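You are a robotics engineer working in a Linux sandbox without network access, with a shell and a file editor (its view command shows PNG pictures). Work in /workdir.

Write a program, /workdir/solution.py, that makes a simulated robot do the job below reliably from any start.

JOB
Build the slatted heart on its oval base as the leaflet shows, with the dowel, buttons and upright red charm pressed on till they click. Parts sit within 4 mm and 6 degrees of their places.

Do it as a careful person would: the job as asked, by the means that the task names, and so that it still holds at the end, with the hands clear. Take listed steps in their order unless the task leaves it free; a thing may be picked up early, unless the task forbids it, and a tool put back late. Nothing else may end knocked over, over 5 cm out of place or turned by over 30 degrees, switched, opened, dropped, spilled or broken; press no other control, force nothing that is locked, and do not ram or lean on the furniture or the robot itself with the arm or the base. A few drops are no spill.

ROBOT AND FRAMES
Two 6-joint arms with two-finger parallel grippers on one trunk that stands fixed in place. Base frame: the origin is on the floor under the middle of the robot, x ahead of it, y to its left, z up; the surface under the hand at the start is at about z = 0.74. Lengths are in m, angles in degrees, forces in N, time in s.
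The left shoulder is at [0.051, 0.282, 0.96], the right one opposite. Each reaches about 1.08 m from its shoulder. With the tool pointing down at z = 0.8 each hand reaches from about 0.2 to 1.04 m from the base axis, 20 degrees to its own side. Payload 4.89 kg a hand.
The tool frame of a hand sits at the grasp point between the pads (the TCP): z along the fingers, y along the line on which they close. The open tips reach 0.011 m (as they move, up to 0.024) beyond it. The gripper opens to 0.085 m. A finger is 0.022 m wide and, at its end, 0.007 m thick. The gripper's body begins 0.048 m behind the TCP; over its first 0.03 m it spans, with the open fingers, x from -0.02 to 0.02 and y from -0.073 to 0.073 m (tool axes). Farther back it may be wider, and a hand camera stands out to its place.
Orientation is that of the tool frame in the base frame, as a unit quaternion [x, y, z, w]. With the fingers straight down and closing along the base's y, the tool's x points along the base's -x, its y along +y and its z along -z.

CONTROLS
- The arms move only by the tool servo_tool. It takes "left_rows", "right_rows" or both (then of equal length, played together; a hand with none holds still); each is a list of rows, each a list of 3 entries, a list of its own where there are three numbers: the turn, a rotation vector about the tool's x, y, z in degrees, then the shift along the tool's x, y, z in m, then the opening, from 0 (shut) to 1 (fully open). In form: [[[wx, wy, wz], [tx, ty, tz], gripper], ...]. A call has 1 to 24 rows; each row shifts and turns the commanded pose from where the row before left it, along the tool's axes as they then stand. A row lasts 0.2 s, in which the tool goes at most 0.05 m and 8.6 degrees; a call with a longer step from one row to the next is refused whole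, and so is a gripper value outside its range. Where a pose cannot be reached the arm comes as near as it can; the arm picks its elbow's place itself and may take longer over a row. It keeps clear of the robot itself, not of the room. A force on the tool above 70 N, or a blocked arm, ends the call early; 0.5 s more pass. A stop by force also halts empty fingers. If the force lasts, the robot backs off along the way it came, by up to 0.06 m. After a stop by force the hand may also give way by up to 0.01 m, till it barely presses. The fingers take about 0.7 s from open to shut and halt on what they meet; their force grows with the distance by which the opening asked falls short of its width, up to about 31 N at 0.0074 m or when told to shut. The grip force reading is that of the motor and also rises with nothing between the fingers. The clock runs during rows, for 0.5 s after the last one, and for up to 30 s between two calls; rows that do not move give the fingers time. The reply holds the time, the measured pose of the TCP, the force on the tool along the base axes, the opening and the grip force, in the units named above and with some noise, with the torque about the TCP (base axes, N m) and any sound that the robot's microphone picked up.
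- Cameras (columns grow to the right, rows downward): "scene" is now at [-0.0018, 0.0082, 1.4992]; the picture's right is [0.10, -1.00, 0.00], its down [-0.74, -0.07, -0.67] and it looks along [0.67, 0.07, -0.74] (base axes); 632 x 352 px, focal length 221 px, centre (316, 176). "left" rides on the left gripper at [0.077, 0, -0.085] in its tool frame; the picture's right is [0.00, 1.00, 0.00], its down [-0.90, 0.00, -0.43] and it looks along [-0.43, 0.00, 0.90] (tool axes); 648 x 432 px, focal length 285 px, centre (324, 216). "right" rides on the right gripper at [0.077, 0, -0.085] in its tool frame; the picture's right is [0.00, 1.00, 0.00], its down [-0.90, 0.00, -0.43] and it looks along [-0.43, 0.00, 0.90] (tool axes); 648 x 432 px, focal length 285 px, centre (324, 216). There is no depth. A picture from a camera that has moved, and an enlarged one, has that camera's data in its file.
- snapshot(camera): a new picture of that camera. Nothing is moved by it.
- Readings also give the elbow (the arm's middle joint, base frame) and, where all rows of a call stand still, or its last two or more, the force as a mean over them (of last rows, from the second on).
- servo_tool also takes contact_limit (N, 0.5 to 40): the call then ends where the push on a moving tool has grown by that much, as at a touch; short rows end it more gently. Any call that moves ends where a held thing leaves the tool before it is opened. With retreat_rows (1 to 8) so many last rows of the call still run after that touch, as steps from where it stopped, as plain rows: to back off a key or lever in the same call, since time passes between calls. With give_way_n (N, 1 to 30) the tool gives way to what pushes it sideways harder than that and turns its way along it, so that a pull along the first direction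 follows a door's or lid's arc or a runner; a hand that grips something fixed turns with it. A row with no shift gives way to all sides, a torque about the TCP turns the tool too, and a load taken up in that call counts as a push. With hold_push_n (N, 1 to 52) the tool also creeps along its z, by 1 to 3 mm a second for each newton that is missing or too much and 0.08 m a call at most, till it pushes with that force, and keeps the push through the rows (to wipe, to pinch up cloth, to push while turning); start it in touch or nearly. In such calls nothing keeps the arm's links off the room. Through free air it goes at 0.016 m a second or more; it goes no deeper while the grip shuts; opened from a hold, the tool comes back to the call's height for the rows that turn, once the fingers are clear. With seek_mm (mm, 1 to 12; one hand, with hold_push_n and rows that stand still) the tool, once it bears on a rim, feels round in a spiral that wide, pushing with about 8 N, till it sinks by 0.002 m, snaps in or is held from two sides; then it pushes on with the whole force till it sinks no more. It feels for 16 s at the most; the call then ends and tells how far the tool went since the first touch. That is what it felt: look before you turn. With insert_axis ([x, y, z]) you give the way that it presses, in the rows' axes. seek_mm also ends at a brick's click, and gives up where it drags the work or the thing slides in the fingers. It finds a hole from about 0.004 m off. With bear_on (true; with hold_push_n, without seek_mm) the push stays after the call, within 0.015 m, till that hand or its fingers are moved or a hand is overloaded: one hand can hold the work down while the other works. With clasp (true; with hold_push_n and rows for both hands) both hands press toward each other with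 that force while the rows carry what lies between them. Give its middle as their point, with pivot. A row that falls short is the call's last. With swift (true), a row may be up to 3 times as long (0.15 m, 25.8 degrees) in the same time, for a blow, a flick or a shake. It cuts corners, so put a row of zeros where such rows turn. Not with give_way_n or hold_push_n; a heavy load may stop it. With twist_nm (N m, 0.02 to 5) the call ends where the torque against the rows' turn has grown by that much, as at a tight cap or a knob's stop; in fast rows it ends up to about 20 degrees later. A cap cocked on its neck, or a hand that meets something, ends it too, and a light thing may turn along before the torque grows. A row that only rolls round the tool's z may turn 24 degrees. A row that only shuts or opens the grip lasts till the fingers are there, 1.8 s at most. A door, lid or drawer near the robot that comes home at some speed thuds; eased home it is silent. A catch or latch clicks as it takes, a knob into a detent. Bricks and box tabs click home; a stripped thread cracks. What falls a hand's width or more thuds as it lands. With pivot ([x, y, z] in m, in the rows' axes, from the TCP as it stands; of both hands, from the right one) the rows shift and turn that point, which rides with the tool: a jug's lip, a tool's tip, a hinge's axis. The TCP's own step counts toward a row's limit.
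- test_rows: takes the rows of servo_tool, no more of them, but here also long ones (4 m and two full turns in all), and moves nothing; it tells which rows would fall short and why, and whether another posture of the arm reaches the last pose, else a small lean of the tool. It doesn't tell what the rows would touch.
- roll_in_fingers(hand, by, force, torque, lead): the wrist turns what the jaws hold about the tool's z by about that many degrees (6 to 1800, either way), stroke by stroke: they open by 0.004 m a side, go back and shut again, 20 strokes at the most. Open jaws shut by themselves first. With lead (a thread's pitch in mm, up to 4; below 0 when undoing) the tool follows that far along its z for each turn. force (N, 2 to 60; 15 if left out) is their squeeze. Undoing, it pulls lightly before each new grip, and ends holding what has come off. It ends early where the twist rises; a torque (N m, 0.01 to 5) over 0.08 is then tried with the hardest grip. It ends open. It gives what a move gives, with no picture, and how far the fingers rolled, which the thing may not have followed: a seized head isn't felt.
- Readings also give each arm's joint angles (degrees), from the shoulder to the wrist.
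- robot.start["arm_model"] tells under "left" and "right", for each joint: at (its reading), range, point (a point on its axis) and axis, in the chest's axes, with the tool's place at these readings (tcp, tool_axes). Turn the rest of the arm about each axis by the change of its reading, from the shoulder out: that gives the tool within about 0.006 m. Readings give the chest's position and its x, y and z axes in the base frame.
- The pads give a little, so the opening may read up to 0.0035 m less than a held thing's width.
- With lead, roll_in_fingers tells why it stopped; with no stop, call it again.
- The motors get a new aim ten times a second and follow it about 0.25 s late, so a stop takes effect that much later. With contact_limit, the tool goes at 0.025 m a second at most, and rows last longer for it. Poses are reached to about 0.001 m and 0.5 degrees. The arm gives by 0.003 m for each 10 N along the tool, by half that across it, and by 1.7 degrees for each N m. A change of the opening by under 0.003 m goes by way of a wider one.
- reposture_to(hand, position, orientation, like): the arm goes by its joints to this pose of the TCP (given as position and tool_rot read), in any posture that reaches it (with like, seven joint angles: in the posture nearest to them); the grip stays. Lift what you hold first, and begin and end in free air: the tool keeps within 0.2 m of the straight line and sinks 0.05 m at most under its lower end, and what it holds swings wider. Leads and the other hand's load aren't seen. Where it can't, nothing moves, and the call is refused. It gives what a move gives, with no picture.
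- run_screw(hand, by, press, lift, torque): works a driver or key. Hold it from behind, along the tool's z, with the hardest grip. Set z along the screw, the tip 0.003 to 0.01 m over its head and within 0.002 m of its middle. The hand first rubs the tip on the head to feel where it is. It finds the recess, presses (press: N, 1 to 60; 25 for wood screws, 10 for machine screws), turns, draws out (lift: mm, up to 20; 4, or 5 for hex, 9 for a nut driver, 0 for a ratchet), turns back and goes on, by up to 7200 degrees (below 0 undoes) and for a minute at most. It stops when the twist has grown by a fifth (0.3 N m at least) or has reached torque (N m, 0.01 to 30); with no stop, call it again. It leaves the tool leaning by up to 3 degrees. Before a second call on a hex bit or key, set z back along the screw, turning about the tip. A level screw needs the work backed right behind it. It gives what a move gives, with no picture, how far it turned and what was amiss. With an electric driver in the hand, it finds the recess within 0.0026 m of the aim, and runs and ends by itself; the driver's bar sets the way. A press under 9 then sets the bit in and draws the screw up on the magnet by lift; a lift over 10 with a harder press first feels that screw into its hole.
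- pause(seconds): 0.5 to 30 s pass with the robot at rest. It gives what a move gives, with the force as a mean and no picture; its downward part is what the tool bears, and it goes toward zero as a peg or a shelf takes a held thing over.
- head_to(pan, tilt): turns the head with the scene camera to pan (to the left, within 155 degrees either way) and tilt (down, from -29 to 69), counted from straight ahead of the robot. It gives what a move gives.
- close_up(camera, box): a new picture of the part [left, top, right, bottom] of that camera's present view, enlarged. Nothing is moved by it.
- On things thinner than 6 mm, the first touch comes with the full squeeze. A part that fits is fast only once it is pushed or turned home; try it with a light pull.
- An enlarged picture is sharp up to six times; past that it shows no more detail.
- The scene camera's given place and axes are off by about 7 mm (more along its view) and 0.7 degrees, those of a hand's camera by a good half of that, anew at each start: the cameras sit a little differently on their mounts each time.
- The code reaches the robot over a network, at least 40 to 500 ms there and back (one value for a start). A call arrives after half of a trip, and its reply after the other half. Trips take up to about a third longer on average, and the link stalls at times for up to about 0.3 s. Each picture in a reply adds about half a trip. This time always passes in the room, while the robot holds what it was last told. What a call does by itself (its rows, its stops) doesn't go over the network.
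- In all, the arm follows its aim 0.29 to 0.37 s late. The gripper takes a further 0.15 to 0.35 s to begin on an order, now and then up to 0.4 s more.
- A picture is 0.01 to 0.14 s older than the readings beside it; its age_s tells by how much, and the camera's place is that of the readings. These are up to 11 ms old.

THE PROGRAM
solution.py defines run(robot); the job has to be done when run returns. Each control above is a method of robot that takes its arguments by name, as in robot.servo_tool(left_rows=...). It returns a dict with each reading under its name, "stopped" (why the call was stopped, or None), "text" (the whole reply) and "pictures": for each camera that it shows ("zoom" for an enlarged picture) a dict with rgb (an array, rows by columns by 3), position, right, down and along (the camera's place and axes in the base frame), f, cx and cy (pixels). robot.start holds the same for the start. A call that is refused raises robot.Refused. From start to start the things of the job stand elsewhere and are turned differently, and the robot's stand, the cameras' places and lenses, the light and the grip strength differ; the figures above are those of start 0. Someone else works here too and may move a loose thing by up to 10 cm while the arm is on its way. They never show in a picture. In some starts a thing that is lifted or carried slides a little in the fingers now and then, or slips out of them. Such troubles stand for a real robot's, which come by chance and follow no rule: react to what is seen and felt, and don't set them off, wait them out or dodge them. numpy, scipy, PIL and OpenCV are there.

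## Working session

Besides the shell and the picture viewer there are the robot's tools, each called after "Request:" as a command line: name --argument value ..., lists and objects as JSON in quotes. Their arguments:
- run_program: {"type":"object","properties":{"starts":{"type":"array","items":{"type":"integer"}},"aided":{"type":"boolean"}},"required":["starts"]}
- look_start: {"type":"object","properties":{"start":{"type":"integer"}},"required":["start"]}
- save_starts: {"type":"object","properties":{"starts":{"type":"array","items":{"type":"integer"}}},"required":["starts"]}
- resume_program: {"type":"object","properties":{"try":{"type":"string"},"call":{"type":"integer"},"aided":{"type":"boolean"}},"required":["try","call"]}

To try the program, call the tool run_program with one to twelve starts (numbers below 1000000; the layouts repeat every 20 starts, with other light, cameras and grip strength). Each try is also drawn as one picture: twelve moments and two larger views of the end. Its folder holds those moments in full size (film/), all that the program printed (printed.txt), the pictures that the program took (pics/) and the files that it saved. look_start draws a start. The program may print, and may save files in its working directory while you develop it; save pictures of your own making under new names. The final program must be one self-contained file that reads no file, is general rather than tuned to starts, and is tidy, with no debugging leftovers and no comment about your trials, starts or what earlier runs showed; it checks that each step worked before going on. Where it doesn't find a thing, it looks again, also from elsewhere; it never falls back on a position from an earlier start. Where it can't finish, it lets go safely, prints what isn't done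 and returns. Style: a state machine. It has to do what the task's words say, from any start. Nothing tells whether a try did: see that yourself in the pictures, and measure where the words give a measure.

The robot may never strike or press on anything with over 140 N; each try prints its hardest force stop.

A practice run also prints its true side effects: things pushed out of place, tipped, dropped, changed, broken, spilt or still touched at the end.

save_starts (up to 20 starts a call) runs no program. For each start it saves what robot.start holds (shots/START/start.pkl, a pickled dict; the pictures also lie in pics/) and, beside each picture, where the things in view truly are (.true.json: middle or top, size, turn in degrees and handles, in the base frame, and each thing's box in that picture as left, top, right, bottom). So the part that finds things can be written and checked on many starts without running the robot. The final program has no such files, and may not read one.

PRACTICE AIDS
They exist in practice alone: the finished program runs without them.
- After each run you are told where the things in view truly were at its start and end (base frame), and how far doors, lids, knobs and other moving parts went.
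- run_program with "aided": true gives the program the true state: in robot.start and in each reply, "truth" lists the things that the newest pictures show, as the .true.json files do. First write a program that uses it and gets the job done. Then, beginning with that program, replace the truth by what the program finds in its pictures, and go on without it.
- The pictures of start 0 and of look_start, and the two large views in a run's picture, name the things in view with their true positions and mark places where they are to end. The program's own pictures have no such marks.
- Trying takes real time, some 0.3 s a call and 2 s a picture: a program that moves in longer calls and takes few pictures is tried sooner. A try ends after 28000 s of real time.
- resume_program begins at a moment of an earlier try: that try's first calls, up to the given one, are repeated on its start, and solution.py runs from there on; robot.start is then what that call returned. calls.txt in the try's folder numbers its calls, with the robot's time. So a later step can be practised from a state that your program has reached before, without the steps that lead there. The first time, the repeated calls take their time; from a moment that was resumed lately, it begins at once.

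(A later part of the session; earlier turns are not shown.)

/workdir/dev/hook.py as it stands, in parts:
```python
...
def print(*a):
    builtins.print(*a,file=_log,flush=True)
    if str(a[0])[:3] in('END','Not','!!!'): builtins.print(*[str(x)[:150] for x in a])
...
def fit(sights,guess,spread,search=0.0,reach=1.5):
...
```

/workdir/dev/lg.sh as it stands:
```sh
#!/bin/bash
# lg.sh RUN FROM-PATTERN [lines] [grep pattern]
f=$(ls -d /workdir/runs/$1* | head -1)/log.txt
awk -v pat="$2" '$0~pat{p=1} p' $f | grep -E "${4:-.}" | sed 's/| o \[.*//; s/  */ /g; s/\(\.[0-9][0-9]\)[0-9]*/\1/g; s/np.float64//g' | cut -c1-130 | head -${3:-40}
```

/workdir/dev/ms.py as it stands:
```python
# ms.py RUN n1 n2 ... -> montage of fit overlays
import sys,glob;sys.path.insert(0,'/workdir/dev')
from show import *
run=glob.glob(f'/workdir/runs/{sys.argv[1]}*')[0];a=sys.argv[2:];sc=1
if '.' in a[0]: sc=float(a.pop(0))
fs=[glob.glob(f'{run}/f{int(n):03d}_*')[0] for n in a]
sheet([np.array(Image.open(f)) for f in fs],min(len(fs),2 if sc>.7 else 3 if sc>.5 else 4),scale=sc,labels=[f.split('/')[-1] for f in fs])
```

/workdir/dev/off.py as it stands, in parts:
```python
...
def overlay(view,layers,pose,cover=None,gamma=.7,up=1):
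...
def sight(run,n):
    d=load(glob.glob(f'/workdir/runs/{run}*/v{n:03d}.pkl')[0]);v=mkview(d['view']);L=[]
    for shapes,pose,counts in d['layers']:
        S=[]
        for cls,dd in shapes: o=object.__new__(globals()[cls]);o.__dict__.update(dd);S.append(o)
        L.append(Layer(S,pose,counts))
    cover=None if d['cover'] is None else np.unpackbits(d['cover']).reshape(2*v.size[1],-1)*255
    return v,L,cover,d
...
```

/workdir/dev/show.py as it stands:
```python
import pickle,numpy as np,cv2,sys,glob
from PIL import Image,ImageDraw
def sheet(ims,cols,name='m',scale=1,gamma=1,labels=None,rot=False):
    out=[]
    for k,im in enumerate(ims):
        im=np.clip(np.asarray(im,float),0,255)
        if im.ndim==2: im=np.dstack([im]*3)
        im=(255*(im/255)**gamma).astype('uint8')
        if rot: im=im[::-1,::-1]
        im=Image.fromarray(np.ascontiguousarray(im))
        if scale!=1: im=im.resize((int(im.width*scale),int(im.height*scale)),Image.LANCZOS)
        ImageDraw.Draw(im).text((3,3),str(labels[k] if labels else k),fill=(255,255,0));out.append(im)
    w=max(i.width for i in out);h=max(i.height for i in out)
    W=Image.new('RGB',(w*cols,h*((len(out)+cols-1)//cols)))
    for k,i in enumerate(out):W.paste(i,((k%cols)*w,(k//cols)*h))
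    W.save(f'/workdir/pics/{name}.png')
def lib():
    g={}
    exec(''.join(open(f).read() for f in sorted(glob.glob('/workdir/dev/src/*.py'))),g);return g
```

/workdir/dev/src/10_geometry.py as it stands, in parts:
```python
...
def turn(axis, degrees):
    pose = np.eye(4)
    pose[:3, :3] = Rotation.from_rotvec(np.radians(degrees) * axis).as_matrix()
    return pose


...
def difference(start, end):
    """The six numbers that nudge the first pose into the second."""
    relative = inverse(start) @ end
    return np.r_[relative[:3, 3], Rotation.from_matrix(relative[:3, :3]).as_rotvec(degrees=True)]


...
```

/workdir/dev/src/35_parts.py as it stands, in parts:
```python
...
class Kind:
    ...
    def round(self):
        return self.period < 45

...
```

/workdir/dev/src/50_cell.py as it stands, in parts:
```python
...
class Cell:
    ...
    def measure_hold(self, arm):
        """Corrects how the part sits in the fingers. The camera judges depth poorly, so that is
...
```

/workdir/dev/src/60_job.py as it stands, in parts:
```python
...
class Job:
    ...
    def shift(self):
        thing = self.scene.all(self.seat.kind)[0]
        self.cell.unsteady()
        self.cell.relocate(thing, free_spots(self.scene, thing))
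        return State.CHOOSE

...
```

Request:
run_program --starts '[0,1,2,3,4,5,6,7]'

```text
start 0: the program ran to its end; ended at 676 s after 299 calls; force stops 0; side effects: none; picture: runs/041_start0/film.png
truly, at the start (base frame, m): oval base middle [0.709, 0.045, 0.749], turned 173.0 degrees; large bead middle [0.658, -0.363, 0.757], turned -70.0 degrees; large bead middle [0.863, -0.278, 0.752], turned 15.0 degrees; large bead middle [0.517, -0.05, 0.752], turned 122.0 degrees; batten frame middle [0.715, -0.169, 0.761], turned 73.0 degrees; white slat middle [0.766, 0.333, 0.756], turned -95.0 degrees; blue slat middle [0.631, 0.345, 0.756], turned -95.0 degrees; purple slat middle [0.692, 0.339, 0.76], turned -95.0 degrees; black slat middle [0.561, 0.351, 0.756], turned -95.0 degrees; square dowel middle [0.8, -0.34, 0.844], turned -90.0 degrees; wooden button middle [0.864, -0.043, 0.747], turned 93.0 degrees; wooden button middle [0.56, -0.322, 0.752], turned -54.0 degrees; wooden button middle [0.733, -0.398, 0.747], turned -170.0 degrees; wooden button middle [0.948, -0.344, 0.747], turned -29.0 degrees; wooden button middle [0.826, -0.219, 0.752], turned -159.0 degrees; wooden button middle [0.589, -0.014, 0.747], turned -173.0 degrees
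truly, at the end (base frame, m): oval base middle [0.711, 0.041, 0.749], turned 172.0 degrees; large bead middle [0.658, -0.363, 0.757], turned -70.0 degrees; large bead middle [0.863, -0.278, 0.752], turned 15.0 degrees; large bead middle [0.517, -0.05, 0.752], turned 122.0 degrees; batten frame middle [0.715, -0.169, 0.761], turned 73.0 degrees; white slat middle [0.766, 0.333, 0.756], turned -95.0 degrees; blue slat middle [0.631, 0.345, 0.756], turned -95.0 degrees; purple slat middle [0.692, 0.339, 0.76], turned -95.0 degrees; black slat middle [0.561, 0.351, 0.756], turned -95.0 degrees; square dowel middle [0.617, -0.118, 0.762], turned 166.0 degrees; wooden button middle [0.864, -0.043, 0.747], turned 93.0 degrees; wooden button middle [0.56, -0.322, 0.752], turned -54.0 degrees; wooden button middle [0.733, -0.398, 0.747], turned -170.0 degrees; wooden button middle [0.948, -0.344, 0.747], turned -29.0 degrees; wooden button middle [0.826, -0.219, 0.752], turned -159.0 degrees; wooden button middle [0.589, -0.014, 0.747], turned -173.0 degrees
END step 0 calls 299 t 675.8

start 1: the program ran to its end; ended at 590 s after 279 calls; force stops 0; side effects: none; picture: runs/041_start1/film.png
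truly, at the start (base frame, m): oval base middle [0.539, -0.024, 0.749], turned 157.0 degrees; large bead middle [0.396, -0.379, 0.757], turned 121.0 degrees; large bead middle [0.71, -0.335, 0.752], turned 114.0 degrees; large bead middle [0.568, -0.332, 0.757], turned 120.0 degrees; batten frame middle [0.322, -0.074, 0.756], turned -91.0 degrees; white slat middle [0.509, 0.293, 0.756], turned -91.0 degrees; blue slat middle [0.374, 0.295, 0.756], turned -91.0 degrees; purple slat middle [0.434, 0.294, 0.76], turned -91.0 degrees; black slat middle [0.303, 0.297, 0.756], turned -91.0 degrees; square dowel middle [0.55, -0.39, 0.844], turned -90.0 degrees; wooden button middle [0.413, -0.242, 0.752], turned 144.0 degrees; wooden button middle [0.572, -0.172, 0.752], turned -135.0 degrees; wooden button middle [0.431, -0.466, 0.747], turned 135.0 degrees; wooden button middle [0.444, -0.378, 0.752], turned 28.0 degrees; wooden button middle [0.399, -0.302, 0.752], turned 10.0 degrees; wooden button middle [0.647, -0.302, 0.747], turned 68.0 degrees
truly, at the end (base frame, m): oval base middle [0.539, -0.024, 0.749], turned 157.0 degrees; large bead middle [0.396, -0.379, 0.757], turned 121.0 degrees; large bead middle [0.71, -0.335, 0.752], turned 114.0 degrees; large bead middle [0.568, -0.332, 0.757], turned 120.0 degrees; batten frame middle [0.322, -0.074, 0.756], turned -91.0 degrees; white slat middle [0.509, 0.293, 0.756], turned -91.0 degrees; blue slat middle [0.374, 0.295, 0.756], turned -91.0 degrees; purple slat middle [0.434, 0.294, 0.76], turned -91.0 degrees; black slat middle [0.303, 0.297, 0.756], turned -91.0 degrees; square dowel middle [0.55, -0.39, 0.844], turned -90.0 degrees; wooden button middle [0.413, -0.242, 0.752], turned 144.0 degrees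; wooden button middle [0.572, -0.172, 0.752], turned -135.0 degrees; wooden button middle [0.431, -0.466, 0.747], turned 135.0 degrees; wooden button middle [0.444, -0.378, 0.752], turned 28.0 degrees; wooden button middle [0.399, -0.302, 0.752], turned 10.0 degrees; wooden button middle [0.647, -0.302, 0.747], turned 68.0 degrees
END step 0 calls 279 t 589.6

start 2: the program ran to its end; ended at 629 s after 319 calls; force stops 0; side effects: none; picture: runs/041_start2/film.png
truly, at the start (base frame, m): oval base middle [0.35, 0.04, 0.749], turned -114.0 degrees; large bead middle [0.529, -0.273, 0.757], turned -139.0 degrees; large bead middle [0.245, -0.251, 0.752], turned -105.0 degrees; large bead middle [0.441, -0.198, 0.757], turned -83.0 degrees; batten frame middle [0.568, 0.017, 0.756], turned 1.0 degrees; white slat middle [0.513, 0.317, 0.756], turned -93.0 degrees; blue slat middle [0.378, 0.322, 0.756], turned -93.0 degrees; purple slat middle [0.438, 0.32, 0.76], turned -93.0 degrees; black slat middle [0.308, 0.326, 0.756], turned -93.0 degrees; square dowel middle [0.55, -0.39, 0.844], turned -90.0 degrees; wooden button middle [0.55, -0.421, 0.752], turned 138.0 degrees; wooden button middle [0.64, -0.383, 0.747], turned -10.0 degrees; wooden button middle [0.539, -0.111, 0.747], turned -94.0 degrees; red heart charm middle [0.546, -0.213, 0.751], turned 33.0 degrees; slat tray middle [0.413, 0.321, 0.748], turned -93.0 degrees; heart leaflet middle [0.778, 0.053, 0.873], turned -102.0 degrees
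truly, at the end (base frame, m): oval base middle [0.35, 0.04, 0.749], turned -114.0 degrees; large bead middle [0.529, -0.273, 0.757], turned -139.0 degrees; large bead middle [0.245, -0.251, 0.752], turned -105.0 degrees; large bead middle [0.441, -0.198, 0.757], turned -83.0 degrees; batten frame middle [0.568, 0.017, 0.756], turned 1.0 degrees; white slat middle [0.513, 0.317, 0.756], turned -93.0 degrees; blue slat middle [0.378, 0.322, 0.756], turned -93.0 degrees; purple slat middle [0.438, 0.32, 0.76], turned -93.0 degrees; black slat middle [0.308, 0.326, 0.756], turned -93.0 degrees; square dowel middle [0.55, -0.39, 0.844], turned -90.0 degrees; wooden button middle [0.55, -0.421, 0.752], turned 138.0 degrees; wooden button middle [0.466, -0.121, 0.747], turned 90.0 degrees; wooden button middle [0.441, -0.37, 0.752], turned 78.0 degrees; wooden button middle [0.328, -0.263, 0.752], turned 46.0 degrees; wooden button middle [0.539, -0.111, 0.747], turned -94.0 degrees; wooden button middle [0.314, -0.111, 0.747], turned -171.0 degrees
END step 0 calls 319 t 628.4

start 3: the program ran to its end; ended at 1416 s after 684 calls; force stops 0; side effects: sh frame is still touched; sh charm is still touched; picture: runs/041_start3/film.png
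truly, at the start (base frame, m): oval base middle [0.811, 0.024, 0.749], turned 171.0 degrees; large bead middle [1.027, -0.421, 0.752], turned -35.0 degrees; large bead middle [0.594, -0.315, 0.752], turned 67.0 degrees; large bead middle [0.729, -0.227, 0.757], turned -54.0 degrees; batten frame middle [0.84, -0.17, 0.761], turned -90.0 degrees; white slat middle [0.88, 0.362, 0.756], turned -98.0 degrees; blue slat middle [0.746, 0.38, 0.756], turned -98.0 degrees; purple slat middle [0.778, 0.161, 0.747], turned 8.0 degrees; black slat middle [0.676, 0.389, 0.756], turned -98.0 degrees; square dowel middle [0.9, -0.34, 0.844], turned -90.0 degrees; wooden button middle [0.691, -0.286, 0.752], turned 127.0 degrees; wooden button middle [0.825, -0.333, 0.752], turned -23.0 degrees; wooden button middle [0.683, 0.055, 0.747], turned -21.0 degrees; wooden button middle [0.865, -0.262, 0.752], turned -155.0 degrees; wooden button middle [0.656, -0.333, 0.752], turned 137.0 degrees; wooden button middle [0.778, -0.357, 0.752], turned 77.0 degrees
truly, at the end (base frame, m): oval base middle [0.693, 0.019, 0.749], turned 90.0 degrees; batten frame middle [0.685, 0.019, 0.953], turned -90.0 degrees; white slat middle [0.682, 0.018, 0.873], turned -90.0 degrees; blue slat middle [0.681, 0.019, 0.926], turned -90.0 degrees; purple slat middle [0.676, 0.02, 0.965], turned -90.0 degrees; black slat middle [0.679, 0.019, 1.016], turned -90.0 degrees; wooden button middle [0.67, -0.008, 0.966], turned 89.0 degrees; wooden button middle [0.669, 0.047, 1.009], turned -91.0 degrees; wooden button middle [0.67, 0.046, 0.965], turned 89.0 degrees; wooden button middle [0.669, -0.007, 1.01], turned -90.0 degrees; red heart charm middle [0.736, -0.313, 0.752], turned 108.0 degrees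; button tray middle [0.785, -0.245, 0.748], turned -90.0 degrees; heart leaflet middle [1.108, -0.027, 0.873], turned -104.0 degrees; slat tray middle [0.781, 0.375, 0.748], turned -98.0 degrees
!!! crash
END step 17 calls 684 t 1416.2

start 4: the program ran to its end; ended at 744 s after 421 calls; force stops 0; side effects: sh white on the floor; picture: runs/041_start4/film.png
truly, at the start (base frame, m): oval base middle [0.846, 0.048, 0.749], turned -87.0 degrees; large bead middle [0.911, -0.081, 0.752], turned -31.0 degrees; large bead middle [0.702, -0.43, 0.752], turned 64.0 degrees; large bead middle [1.056, -0.256, 0.752], turned -119.0 degrees; batten frame middle [0.679, -0.02, 0.756], turned -104.0 degrees; white slat middle [0.886, 0.347, 0.756], turned -103.0 degrees; blue slat middle [0.754, 0.377, 0.756], turned -103.0 degrees; purple slat middle [0.813, 0.363, 0.76], turned -103.0 degrees; black slat middle [0.685, 0.392, 0.756], turned -103.0 degrees; square dowel middle [0.9, -0.34, 0.844], turned -90.0 degrees; wooden button middle [0.956, -0.013, 0.747], turned 111.0 degrees; wooden button middle [0.734, -0.327, 0.752], turned 178.0 degrees; wooden button middle [0.603, -0.244, 0.747], turned -117.0 degrees; wooden button middle [0.644, -0.36, 0.752], turned 66.0 degrees; wooden button middle [0.691, 0.096, 0.747], turned 23.0 degrees; wooden button middle [0.763, -0.12, 0.752], turned 177.0 degrees
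truly, at the end (base frame, m): oval base middle [0.687, 0.012, 0.749], turned -90.0 degrees; large bead middle [0.687, 0.013, 0.8], turned -17.0 degrees; large bead middle [0.687, 0.013, 0.777], turned -125.0 degrees; large bead middle [0.687, 0.012, 0.823], turned -59.0 degrees; batten frame middle [0.68, 0.012, 0.953], turned -89.0 degrees; white slat middle [0.396, 0.442, 0.03], turned 84.0 degrees; blue slat middle [0.754, 0.377, 0.756], turned -103.0 degrees; purple slat middle [0.813, 0.363, 0.76], turned -103.0 degrees; black slat middle [0.685, 0.392, 0.756], turned -103.0 degrees; square dowel middle [0.687, 0.012, 0.844], turned 0.0 degrees; wooden button middle [0.956, -0.013, 0.747], turned 111.0 degrees; wooden button middle [0.898, -0.263, 0.752], turned -24.0 degrees; red heart charm middle [1.035, -0.375, 0.746], turned -84.0 degrees; button tray middle [0.785, -0.245, 0.748], turned -90.0 degrees
END step 5 calls 421 t 743.4

start 5: the program ran to its end; ended at 94 s after 61 calls; force stops 0; side effects: none; picture: runs/041_start5/film.png
truly, at the start (base frame, m): oval base middle [0.643, -0.123, 0.749], turned -103.0 degrees; large bead middle [0.733, -0.269, 0.752], turned -20.0 degrees; large bead middle [0.405, -0.474, 0.757], turned 145.0 degrees; large bead middle [0.508, -0.14, 0.752], turned 124.0 degrees; batten frame middle [0.577, -0.367, 0.761], turned 103.0 degrees; white slat middle [0.641, 0.188, 0.756], turned -90.0 degrees; blue slat middle [0.346, 0.164, 0.743], turned 90.0 degrees; purple slat middle [0.51, 0.025, 0.747], turned 1.0 degrees; black slat middle [0.436, 0.188, 0.756], turned -90.0 degrees; square dowel middle [0.65, -0.49, 0.844], turned -90.0 degrees; wooden button middle [0.391, -0.422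, 0.752], turned 103.0 degrees; wooden button middle [0.401, -0.345, 0.752], turned 46.0 degrees; wooden button middle [0.84, -0.434, 0.747], turned 162.0 degrees; wooden button middle [0.423, -0.228, 0.747], turned -46.0 degrees; wooden button middle [0.393, -0.021, 0.747], turned -163.0 degrees; wooden button middle [0.381, -0.077, 0.747], turned -39.0 degrees
truly, at the end (base frame, m): oval base middle [0.643, -0.123, 0.749], turned -103.0 degrees; large bead middle [0.733, -0.269, 0.752], turned -20.0 degrees; large bead middle [0.405, -0.474, 0.757], turned 145.0 degrees; large bead middle [0.508, -0.14, 0.752], turned 124.0 degrees; batten frame middle [0.577, -0.367, 0.761], turned 103.0 degrees; white slat middle [0.641, 0.188, 0.756], turned -90.0 degrees; blue slat middle [0.346, 0.164, 0.743], turned 90.0 degrees; purple slat middle [0.51, 0.025, 0.747], turned 1.0 degrees; black slat middle [0.436, 0.188, 0.756], turned -90.0 degrees; square dowel middle [0.643, -0.123, 0.844], turned 78.0 degrees; wooden button middle [0.401, -0.345, 0.752], turned 46.0 degrees; wooden button middle [0.84, -0.434, 0.747], turned 162.0 degrees; wooden button middle [0.423, -0.228, 0.747], turned -46.0 degrees; wooden button middle [0.393, -0.021, 0.747], turned -163.0 degrees; wooden button middle [0.381, -0.077, 0.747], turned -39.0 degrees; wooden button middle [0.477, -0.044, 0.747], turned 22.0 degrees
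END step 1 calls 61 t 93.5

start 6: the program ran to its end; ended at 1197 s after 679 calls; force stops 0; side effects: none; picture: runs/041_start6/film.png
truly, at the start (base frame, m): oval base middle [0.794, 0.024, 0.749], turned 103.0 degrees; large bead middle [0.915, -0.143, 0.752], turned 113.0 degrees; large bead middle [0.698, -0.244, 0.757], turned 135.0 degrees; large bead middle [0.617, -0.309, 0.757], turned 144.0 degrees; batten frame middle [0.807, -0.252, 0.761], turned -147.0 degrees; white slat middle [0.849, 0.31, 0.756], turned -93.0 degrees; blue slat middle [0.714, 0.318, 0.756], turned -93.0 degrees; purple slat middle [0.775, 0.314, 0.76], turned -93.0 degrees; black slat middle [0.644, 0.322, 0.756], turned -93.0 degrees; square dowel middle [0.85, -0.39, 0.844], turned -90.0 degrees; wooden button middle [0.639, -0.085, 0.747], turned 21.0 degrees; wooden button middle [0.565, 0.016, 0.747], turned -44.0 degrees; wooden button middle [0.54, -0.276, 0.747], turned 50.0 degrees; wooden button middle [0.677, 0.103, 0.747], turned 164.0 degrees; wooden button middle [0.701, -0.503, 0.747], turned -175.0 degrees; wooden button middle [0.657, -0.017, 0.747], turned -3.0 degrees
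truly, at the end (base frame, m): oval base middle [0.676, -0.032, 0.749], turned 92.0 degrees; large bead middle [0.676, -0.031, 0.823], turned -175.0 degrees; large bead middle [0.676, -0.031, 0.777], turned 142.0 degrees; large bead middle [0.676, -0.032, 0.8], turned 109.0 degrees; batten frame middle [0.668, -0.031, 0.953], turned -89.0 degrees; white slat middle [0.665, -0.031, 0.873], turned -89.0 degrees; blue slat middle [0.664, -0.031, 0.926], turned -89.0 degrees; purple slat middle [0.659, -0.032, 0.965], turned -89.0 degrees; black slat middle [0.661, -0.031, 1.016], turned -89.0 degrees; square dowel middle [0.676, -0.032, 0.844], turned 1.0 degrees; wooden button middle [0.654, -0.005, 0.926], turned -94.0 degrees; wooden button middle [0.651, -0.005, 1.009], turned -94.0 degrees; wooden button middle [0.652, -0.059, 1.009], turned 91.0 degrees; wooden button middle [0.655, -0.059, 0.892], turned -89.0 degrees; wooden button middle [0.653, -0.005, 0.965], turned 89.0 degrees; wooden button middle [0.654, -0.059, 0.926], turned -85.0 degrees
END step 18 calls 679 t 1196.9

start 7: the program ran to its end; ended at 85 s after 60 calls; force stops 0; side effects: none; picture: runs/041_start7/film.png
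truly, at the start (base frame, m): oval base middle [0.797, 0.008, 0.749], turned -176.0 degrees; large bead middle [0.674, -0.273, 0.757], turned -79.0 degrees; large bead middle [0.822, -0.4, 0.752], turned -173.0 degrees; large bead middle [0.55, 0.013, 0.752], turned -62.0 degrees; batten frame middle [0.712, -0.157, 0.761], turned 83.0 degrees; white slat middle [0.799, 0.335, 0.756], turned -94.0 degrees; blue slat middle [0.664, 0.345, 0.756], turned -94.0 degrees; purple slat middle [0.725, 0.34, 0.76], turned -94.0 degrees; black slat middle [0.594, 0.35, 0.756], turned -94.0 degrees; square dowel middle [0.8, -0.34, 0.844], turned -90.0 degrees; wooden button middle [0.598, 0.061, 0.747], turned -158.0 degrees; wooden button middle [0.701, -0.485, 0.747], turned -125.0 degrees; wooden button middle [0.718, -0.4, 0.747], turned 162.0 degrees; wooden button middle [0.662, 0.037, 0.747], turned 153.0 degrees; wooden button middle [0.664, -0.008, 0.747], turned 0.0 degrees; wooden button middle [0.649, -0.231, 0.752], turned 27.0 degrees
truly, at the end (base frame, m): oval base middle [0.797, 0.009, 0.749], turned -177.0 degrees; large bead middle [0.674, -0.273, 0.757], turned -79.0 degrees; large bead middle [0.822, -0.4, 0.752], turned -173.0 degrees; large bead middle [0.55, 0.013, 0.752], turned -62.0 degrees; batten frame middle [0.712, -0.157, 0.761], turned 83.0 degrees; white slat middle [0.799, 0.335, 0.756], turned -94.0 degrees; blue slat middle [0.664, 0.345, 0.756], turned -94.0 degrees; purple slat middle [0.725, 0.34, 0.76], turned -94.0 degrees; black slat middle [0.594, 0.35, 0.756], turned -94.0 degrees; square dowel middle [0.797, 0.009, 0.844], turned 3.0 degrees; wooden button middle [0.598, 0.061, 0.747], turned -158.0 degrees; wooden button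 middle [0.701, -0.485, 0.747], turned -125.0 degrees; wooden button middle [0.718, -0.4, 0.747], turned 162.0 degrees; wooden button middle [0.662, 0.037, 0.747], turned 153.0 degrees; wooden button middle [0.664, -0.008, 0.747], turned 0.0 degrees; wooden button middle [0.649, -0.231, 0.752], turned 27.0 degrees
END step 1 calls 60 t 84.9
```

```bash
cd /workdir; cat > dev/sm.sh <<'E'
#!/bin/bash
# sm.sh RUN : troubles per start
for d in /workdir/runs/$1_*; do echo "## $(basename $d) $(grep ^END $d/log.txt)"; awk '/^== /{s=$4} /^Could|Error|thud|left the tool|^Not/{print "  s" s, $0}' $d/log.txt | sed 's/ p \[.*\] F \[.*\] g / /; s/| o \[.*//' | cut -c1-140 | uniq -c | head -${2:-8}; done
E
chmod +x dev/sm.sh; dev/sm.sh 041
```

```text
## 041_start0 END step 0 calls 299 t 675.8
      1   s0 Could not put it in its place: the dowel does not go on.
      1   s0 Could not pick the next part up: the dowel is not where it was.
      7   s0 Could not decide what comes next: the dowel is not where it was.
## 041_start1 END step 0 calls 279 t 589.6
      1   s0 Could not pick the next part up: the dowel is not where it was.
      8   s0 Could not decide what comes next: the dowel is not where it was.
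## 041_start2 END step 0 calls 319 t 628.4
      1   s0 Could not pick the next part up: the dowel is not where it was.
      8   s0 Could not decide what comes next: the dowel is not where it was.
## 041_start3 END step 17 calls 684 t 1416.2
      1   s17 ValueError: list.remove(x): x not in list
## 041_start4 END step 5 calls 421 t 743.4
      1   s1 Could not make room and set the stand where both arms can work on it: the button is not where it was.
      1   s5 Could not lay a part where it can be gripped for mounting: the white slat is not where it was.
      4   s5 Could not pick the next part up: the white slat is not where it was.
      1   s5 Could not put it in its place: the arm fell short of its aim.
      1   s5    #384 t677.2 r n24 0.0487 thud STOP row 23   the held thing left the tool; the commanded pose is now the 
      1   s5 Could not get free after a setback: the white slat is not where it was.
      1   s5 Could not lay a part where it can be gripped for mounting: the white slat is not where it was.
      1   s5 Could not decide what comes next: the white slat is not where it was.
## 041_start5 END step 1 calls 61 t 93.5
      9   s1 Could not make room and set the stand where both arms can work on it: the purple slat cannot be moved.
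## 041_start6 END step 18 calls 679 t 1196.9
      1   s4 Could not pick the next part up: the frame is not where it was.
      1   s8    #348 t605.8 l n20 0.0424  STOP row 8 (  the held thing left the tool; the commanded pose is now the 
      1   s8 Could not put it in its place: the black slat is not where it was.
      2   s8 Could not pick the next part up: the black slat is not where it was.
## 041_start7 END step 1 calls 60 t 84.9
      9   s1 Could not make room and set the stand where both arms can work on it: the frame cannot be moved.
```

```bash
cd /workdir; dev/lg.sh 041_start0 "== fetch" 60; echo; dev/lg.sh 041_start1 "== fetch" 14;  dev/lg.sh 041_start2 "== fetch" 14; grep -A14 Traceback runs/041_start3/log.txt | tail -12
```

```text
== fetch step 0 #32 t43.4 cpu8
 fit1 #35 locate s0.88 d [ 1.76 -0.88 -0. 0. 0. 0.09] at [ 798.6 -339.8 745. ]
 fit2 #35 locate s0.88 d [ 1.9 -0.5 -0. 0. 0. 12.08] at [ 798.6 -339.8 745. ]
 fit3 #35 locate s0.88 d [ 1.54 -1.23 -0. 0. 0. -11.91] at [ 798.6 -339.8 745. ]
 #42 t66.3 r n5 p [ 783.5 -339.4 839.3] F [-0.2, -1.3, -0.7] g 0.02 
== mount step 0 #45 t70.8 cpu8
 fit4 #47 measure_hold s0.83 d [-0. 0.11 -0.88 0.02 -0. 0. ] at [705.8 46. 880.1]
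 fit5 #47 measure_hold s0.93 d [-4.58 -0.07 1.44 0.08 0.07 0. ] at [706.9 50.5 877.8]
 fit6 #47 measure_hold s0.94 d [-4.96 -0.09 -2.97 0.08 -0.18 -0. ] at [707. 50.8 877.2]
 fit7 #47 measure_hold s0.92 d [-0.69 -0.09 1.87 0.08 0.49 0. ] at [707.2 51.5 877.3]
 fit8 #47 measure_hold s0.93 d [-8.25 -0.08 1.09 0.07 -0.55 -0. ] at [706.7 49.2 878.1]
 fit9 #48 measure_host s0.68 d [-0.76 1.85 -0. 0.02 -0.01 3.98] at [708.4 44.5 740. ]
 fit10 #48 measure_host s0.69 d [ 0.21 -0.12 -0. 0.07 -0.04 0.54] at [708.2 44.7 740. ]
 fit11 #48 measure_host s0.68 d [-0.76 1.85 -0. 0.01 -0.01 3.97] at [708.4 44.5 740. ]
 fit12 #48 measure_host s0.71 d [-0.04 -0.06 -0. 0.07 -0.03 -0.01] at [708.3 44.7 740. ]
 fit13 #48 measure_host s0.69 d [-0.55 1.76 -0. 0.07 -0.04 4.49] at [708.2 44.7 740. ]
 fit14 #49 measure_host s0.68 d [-0.4 -0.24 0. -0. -0. -0. ] at [708.7 44.9 740. ]
 #52 t82.5 r n15 p [706.7 25.4 853.4] F [0.1, 0.7, 0.5] g 0.01 STOP row 13 
stopped 12.06
 #53 t100.0 r n3 p [708.5 24.3 851.6] F [-1.7, 2.8, 8.0] g 0.01 
left 10.26
 fit15 #55 measure_hold s0.78 d [ 0. 0.31 0.87 -0.05 0. -0. ] at [708.6 37.8 877.1]
 fit16 #55 measure_hold s0.78 d [ 0.16 0.32 0.58 -0.06 0.15 -0. ] at [708.5 37.6 877.4]
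 fit17 #55 measure_hold s0.78 d [-0.5 0.3 -3.78 -0.05 0.02 -0. ] at [708.6 38.2 876.7]
 fit18 #55 measure_hold s0.77 d [ 3.73 0.29 1.32 -0.04 0.46 -0. ] at [708.7 39. 876.6]
 fit19 #55 measure_hold s0.80 d [-2.94 0.36 -0.44 -0.07 -0.28 -0. ] at [708.3 35.7 878.4]
 fit20 #56 measure_host s0.78 d [-0.03 0.5 -0. 0.03 -0.01 0.03] at [708.6 44.4 740. ]
 fit21 #56 measure_host s0.78 d [-0.01 -0.01 -0. 0.02 -0.01 0.02] at [708.7 44.4 740. ]
 fit22 #56 measure_host s0.78 d [-0.03 0.5 -0. 0.03 -0.01 0.03] at [708.6 44.4 740. ]
 fit23 #56 measure_host s0.78 d [-0.01 -0.01 -0. 0.02 -0.01 0.02] at [708.7 44.4 740. ]
 fit24 #56 measure_host s0.78 d [-0.03 0.5 -0. 0.03 -0.01 0.03] at [708.6 44.4 740. ]
 fit25 #57 measure_host s0.84 d [-0.32 -0.08 0. -0. -0. 0. ] at [709. 44.5 740. ]
 #63 t113.8 r n16 p [706. 24.9 854.6] F [0.6, 0.6, 1.8] g 0.01 STOP row 13 
stopped 12.37
 #64 t131.3 r n3 p [708. 23.2 852.8] F [-1.1, 3.2, 8.6] g 0.01 
left 10.57
 fit26 #66 measure_hold s0.64 d [ 0. -0.05 -0.32 -0.04 -0. -0. ] at [708.5 37.5 879. ]
 fit27 #66 measure_hold s0.78 d [ 1.51 0.01 1.04 -0.05 0.21 -0. ] at [708.3 36. 877.7]
 fit28 #66 measure_hold s0.78 d [ 0.51 -0.03 -3.01 -0.04 0.08 -0. ] at [708.5 37. 876.7]
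 fit29 #66 measure_hold s0.77 d [ 4.77 -0.04 2.02 -0.04 0.56 -0. ] at [708.5 37.7 876.6]
 fit30 #66 measure_hold s0.81 d [-1.45 0.07 -0.11 -0.06 -0.2 -0. ] at [708. 34. 878.9]
 fit31 #67 measure_host s0.77 d [ 0.16 0.53 -0. 0.02 -0.01 -0. ] at [708.7 44. 740. ]
 fit32 #67 measure_host s0.77 d [-0. -0.01 -0. 0.02 -0.01 0.01] at [708.7 44. 740. ]
 fit33 #67 measure_host s0.77 d [ 0.16 0.52 -0. 0.02 -0.01 -0. ] at [708.7 44. 740. ]
 fit34 #67 measure_host s0.77 d [-0. -0.01 -0. 0.02 -0.01 0.01] at [708.7 44. 740. ]
 fit35 #67 measure_host s0.77 d [ 0.16 0.53 -0. 0.02 -0.01 -0. ] at [708.7 44. 740. ]
 fit36 #68 measure_host s0.84 d [-0.32 -0.12 0. -0. -0. 0. ] at [709.1 44. 740. ]
 #71 t141.6 r n15 p [707.9 29.9 852.8] F [-0.4, 0.3, 1.3] g 0.01 STOP row 15 
stopped 10.66
 #72 t159.1 r n3 p [708.6 30.6 850.9] F [0.4, -0.1, 8.7] g 0.01 
 #73 t160.6 r n5 p [709. 31.2 851.2] F [0.4, 0.8, 1.9] g 0.01 STOP row 4 ( 
left 9.07
 fit37 #75 measure_hold s0.75 d [ 0. -0.39 2.03 0.02 0. -0. ] at [709.9 42. 879.2]
 fit38 #75 measure_hold s0.81 d [ 0.48 -0.39 1.33 0.02 0.35 -0. ] at [709.9 41.5 879.9]
 fit39 #75 measure_hold s0.76 d [ 0.08 -0.39 -3.13 0.02 0.12 -0. ] at [709.9 41.9 879.3]
 fit40 #75 measure_hold s0.75 d [ 4.38 -0.39 1.74 0.02 0.74 -0. ] at [710. 42.6 879.5]
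 fit41 #75 measure_hold s0.87 d [-2.76 -0.38 0.26 0.01 0.03 -0. ] at [709.6 39.8 881. ]
 fit42 #76 measure_host s0.69 d [-1.68 3.9 -0. 0.04 0. -0.55] at [710.2 39.9 740. ]
 fit43 #76 measure_host s0.69 d [ 0.01 -0.01 -0. 0.03 -0. 0.01] at [710.2 40. 740. ]
 fit44 #76 measure_host s0.69 d [-1.69 3.9 -0. 0.04 0. -0.55] at [710.2 39.9 740. ]

== fetch step 0 #32 t45.2 cpu8
 fit1 #36 locate s0.19 d [ 2.47 0. 0. 0. -0. -0.05] at [ 207. -439.1 740. ]
 fit2 #36 locate s0.21 d [ 3.56 -4.87 -0. 0. 0. 11.92] at [ 207. -444.6 740. ]
 fit3 #36 locate s0.19 d [ 2.23 -1.38 0. -0. -0. -12.05] at [ 207. -440. 740.]
 fit4 #36 locate s0.20 d [ 0. -0.69 -0. 0. 0. 0.01] at [ 207. -445.3 740. ]
 fit5 #36 locate s0.19 d [ 2.47 0.01 0. -0. -0. -0.05] at [ 207. -439.1 740. ]
 fit6 #36 locate s0.21 d [ 0. -0.61 -0. 0. 0. 0.01] at [ 207. -445.2 740. ]
 fit7 #36 locate s0.19 d [ 2.47 0.07 0. 0. -0. -0.05] at [ 207. -439. 740.]
Could not pick the next part up: the dowel is not where it was.
== recover step 0 #36 t61.6 cpu9
== choose step 0 #63 t118.6 cpu21
Could not decide what comes next: the dowel is not where it was.
== recover step 0 #63 t118.6 cpu21
== choose step 0 #94 t185.8 cpu34
== fetch step 0 #62 t106.5 cpu20
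 fit1 #65 locate s0.25 d [ 1.36 12.68 -0. -0. -0. 0.04] at [ 206.2 -147.8 740. ]
 fit2 #65 locate s0.23 d [ 0.06 14.27 0. -0. 0. 1.14] at [ 207.8 -146.5 740. ]
 fit3 #65 locate s0.18 d [ 4.29 8.91 0. -0. 0. -8.05] at [ 207.2 -150.9 740. ]
 fit4 #65 locate s0.25 d [-0. 0. 0. -0. -0. 0.] at [ 206.2 -147.8 740. ]
 fit5 #65 locate s0.26 d [ 1.36 -3.76 -0. -0. 0. -0.04] at [ 206.2 -164.2 740. ]
 fit6 #65 locate s0.25 d [-0. -0. -0. -0. 0. 0.] at [ 206.2 -164.2 740. ]
 fit7 #65 locate s0.20 d [ 1.36 -0.34 -0. -0. 0. -0.07] at [ 206.2 -160.8 740. ]
Could not pick the next part up: the dowel is not where it was.
== recover step 0 #65 t115.6 cpu20
== choose step 0 #99 t186.0 cpu32
Could not decide what comes next: the dowel is not where it was.
== recover step 0 #99 t186.0 cpu32
== choose step 0 #129 t247.8 cpu45
         ~~~~~~~^^
  File "solution.py", line 1933, in run
    state = getattr(self, state.name.lower())()
  File "solution.py", line 2111, in g
    return f(self)
  File "solution.py", line 2010, in fetch
    self.cell.pick(self.arm, self.thing, self.options)
    ~~~~~~~~~~~~~~^^^^^^^^^^^^^^^^^^^^^^^^^^^^^^^^^^^^
  File "solution.py", line 1717, in pick
    return self.grasp(arm, plan)
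           ~~~~~~~~~~^^^^^^^^^^^
  File "solution.py", line 1738, in grasp
```

```bash
cd /workdir; python3 dev/ms.py 041_start0 0.6 4 6 15 19 13 14
```

```text
(no output)
```

View /workdir/pics/m.png

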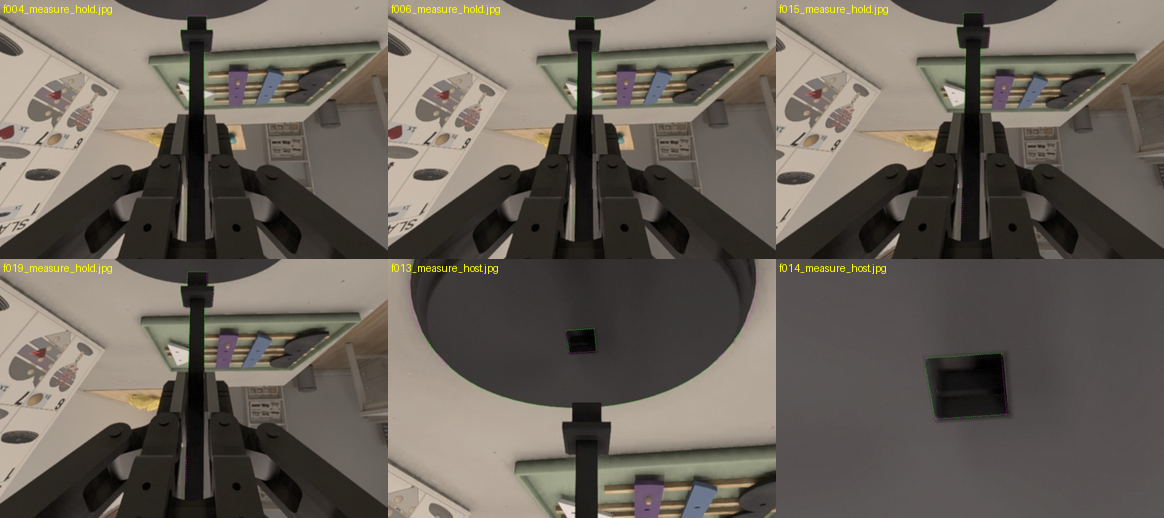

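```bash
cd /workdir; cat > /tmp/t.py <<'E'
exec(open('/workdir/dev/off.py').read())
for n in (4,15,26,37):
    v,L,c,d=sight('041_start0',n)
    for dz in (0,3,6,9,12,-3):
        g=d['guess']@shift(0,0,dz)
        r=fit([(v,L,c)],g,(0.05,.5,3,.1,.02,.1));print(n,dz,round(r.support,2),difference(d['guess'],r.pose),r.doubt)
E
python3 /tmp/t.py; dev/lg.sh 041_start0 "fit44" 50 '#.* t|Could|left'
```

```text
4 0 0.83 [-0.    0.11 -0.88  0.02 -0.    0.  ] [0.05 0.11 0.22 0.09 0.02 0.1 ]
4 3 0.72 [-0.   -0.13  2.05  0.02 -0.    0.  ] [0.05 0.11 0.57 0.09 0.02 0.1 ]
4 6 0.63 [-0.   -0.03  6.63  0.02 -0.   -0.  ] [0.05 0.11 0.39 0.09 0.02 0.1 ]
4 9 0.64 [-0.   -0.02  6.7   0.02 -0.   -0.  ] [0.05 0.11 0.42 0.09 0.02 0.1 ]
4 12 0.59 [-0.   -0.04 11.04  0.02 -0.   -0.  ] [0.05 0.11 0.78 0.09 0.02 0.1 ]
4 -3 0.73 [-0.    0.17 -2.02  0.03 -0.   -0.  ] [0.05 0.1  0.22 0.09 0.02 0.1 ]
15 0 0.78 [ 0.    0.31  0.87 -0.05  0.   -0.  ] [0.05 0.09 0.18 0.09 0.02 0.1 ]
15 3 0.78 [-0.    0.31  0.89 -0.05 -0.   -0.  ] [0.05 0.09 0.18 0.09 0.02 0.1 ]
15 6 0.77 [-0.    0.31  0.91 -0.05 -0.   -0.  ] [0.05 0.09 0.18 0.09 0.02 0.1 ]
15 9 0.57 [ 0.    0.3   9.23 -0.04  0.   -0.  ] [0.05 0.08 0.94 0.09 0.02 0.1 ]
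15 12 0.58 [ 0.    0.3  12.12 -0.03  0.   -0.  ] [0.05 0.08 0.57 0.09 0.02 0.1 ]
15 -3 0.62 [-0.    0.3  -5.04 -0.05 -0.    0.  ] [0.05 0.09 0.35 0.09 0.02 0.1 ]
26 0 0.64 [ 0.   -0.05 -0.32 -0.04 -0.   -0.  ] [0.05 0.09 0.49 0.09 0.02 0.1 ]
26 3 0.77 [ 0.   -0.06  2.47 -0.03  0.   -0.  ] [0.05 0.09 0.18 0.09 0.02 0.1 ]
26 6 0.77 [-0.   -0.06  2.49 -0.03 -0.   -0.  ] [0.05 0.09 0.18 0.09 0.02 0.1 ]
26 9 0.54 [ 0.   -0.04  8.98 -0.03 -0.    0.  ] [0.05 0.08 2.95 0.09 0.02 0.1 ]
26 12 0.55 [ 0.   -0.05 12.01 -0.03 -0.    0.  ] [0.05 0.08 2.99 0.09 0.02 0.1 ]
26 -3 0.63 [ 0.   -0.06 -2.27 -0.03  0.    0.  ] [0.05 0.09 0.46 0.09 0.02 0.1 ]
37 0 0.75 [ 0.   -0.39  2.03  0.02  0.   -0.  ] [0.05 0.08 0.18 0.09 0.02 0.1 ]
37 3 0.75 [ 0.   -0.39  2.04  0.02  0.   -0.  ] [0.05 0.08 0.18 0.09 0.02 0.1 ]
37 6 0.61 [ 0.   -0.39  6.35  0.02  0.   -0.  ] [0.05 0.08 0.28 0.09 0.02 0.1 ]
37 9 0.6 [-0.   -0.39  6.39  0.02 -0.   -0.  ] [0.05 0.08 0.28 0.09 0.02 0.1 ]
37 12 0.6 [ 0.   -0.39 12.86  0.02  0.   -0.  ] [0.05 0.07 1.02 0.09 0.02 0.1 ]
37 -3 0.72 [-0.   -0.39 -3.99  0.02 -0.   -0.  ] [0.05 0.09 0.31 0.09 0.02 0.1 ]
 #79 t169.8 r n14 p [708.1 24.2 852.1] F [0.5, 0.4, 1.6] g 0.01 STOP row 14 
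left 9.67
Could not put it in its place: the dowel does not go on.
== recover step 0 #80 t171.8 cpu10
 #83 t178.9 r n9 p [ 641.1 -236.6 840.5] F [-0.3, 0.7, -0.2] g 0.01 
== choose step 0 #86 t183.2 cpu11
== fetch step 0 #86 t183.2 cpu11
Could not pick the next part up: the dowel is not where it was.
== recover step 0 #88 t184.5 cpu11
== choose step 0 #115 t242.6 cpu24
Could not decide what comes next: the dowel is not where it was.
== recover step 0 #115 t242.6 cpu24
== choose step 0 #148 t319.0 cpu36
Could not decide what comes next: the dowel is not where it was.
== recover step 0 #148 t319.0 cpu36
== choose step 0 #178 t389.7 cpu47
Could not decide what comes next: the dowel is not where it was.
== recover step 0 #178 t389.7 cpu47
== choose step 0 #208 t461.2 cpu59
Could not decide what comes next: the dowel is not where it was.
== recover step 0 #208 t461.2 cpu59
== choose step 0 #239 t533.1 cpu71
Could not decide what comes next: the dowel is not where it was.
== recover step 0 #239 t533.1 cpu71
== choose step 0 #269 t603.8 cpu82
Could not decide what comes next: the dowel is not where it was.
== recover step 0 #269 t603.8 cpu82
== choose step 0 #299 t675.8 cpu95
Could not decide what comes next: the dowel is not where it was.
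== give_up step 0 #299 t675.8 cpu95
```

```bash
cd /workdir; cat > /tmp/t.py <<'E'
exec(open('/workdir/dev/off.py').read())
ims=[]
for run,n in (('041_start0',4),('041_start6',4),('041_start3',4),('041_start4',4),('041_start5',4),('041_start7',4)):
    n=int(sorted(glob.glob(f'/workdir/runs/{run}/f*measure_hold.jpg'))[0].split('/f')[-1][:3])
    v,L,c,d=sight(run,n)
    for sp in ((0.05,.5,3,.1,.02,.1),(0.05,.5,5,.1,5,.1),(6,.5,6,.1,5,.1)):
        r=max((fit([(v,L,c)],d['guess']@turn(Y,a*(sp[4]>1)),sp) for a in (0,-2,2,-4,4)),key=lambda r:r.support)
        print(run,round(r.support,2),difference(d['guess'],r.pose)[[0,2,4]],r.doubt[[0,2,4]])
        if run[-1]=='0': ims.append(overlay(v,L,r.pose,c,.5,2)[:,450:850])
cv2.imwrite('/workdir/pics/m.png',np.hstack(ims)[...,::-1])
E
python3 /tmp/t.py
```

```text
041_start0 0.83 [-0.   -0.88 -0.  ] [0.05 0.22 0.02]
041_start0 0.94 [-0.11  1.5  -3.36] [0.05 0.68 0.68]
041_start0 0.93 [-6.79  1.55  1.73] [1.82 0.81 1.68]
041_start6 0.93 [-0.    0.29 -0.  ] [0.05 0.24 0.02]
041_start6 0.97 [-0.06  1.83 -2.62] [0.05 0.66 0.66]
041_start6 1.0 [-1.53  2.4  -1.86] [1.31 0.85 1.13]
041_start3 0.91 [-0.    0.32 -0.  ] [0.05 0.24 0.02]
041_start3 0.96 [-0.05  1.32 -1.98] [0.05 0.87 0.74]
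041_start3 0.96 [ 0.93  1.49 -2.79] [1.21 0.81 0.92]
041_start4 0.93 [-0.   -0.15 -0.  ] [0.05 0.2  0.02]
041_start4 0.94 [-0.04  0.49 -2.14] [0.05 0.77 0.76]
041_start4 0.93 [-3.63  0.16  0.99] [1.37 0.7  1.19]
041_start5 0.92 [-0.   -0.28 -0.  ] [0.05 0.26 0.02]
041_start5 0.95 [-0.    1.37 -2.73] [0.05 0.79 0.73]
041_start5 1.0 [-1.14  1.87 -2.24] [1.57 0.93 1.27]
041_start7 0.93 [-0.   -0.01  0.  ] [0.05 0.17 0.02]
041_start7 0.93 [-0.01 -0.23  0.31] [0.05 0.63 0.81]
041_start7 0.93 [-1.39  0.2   0.98] [1.03 0.67 0.98]
```

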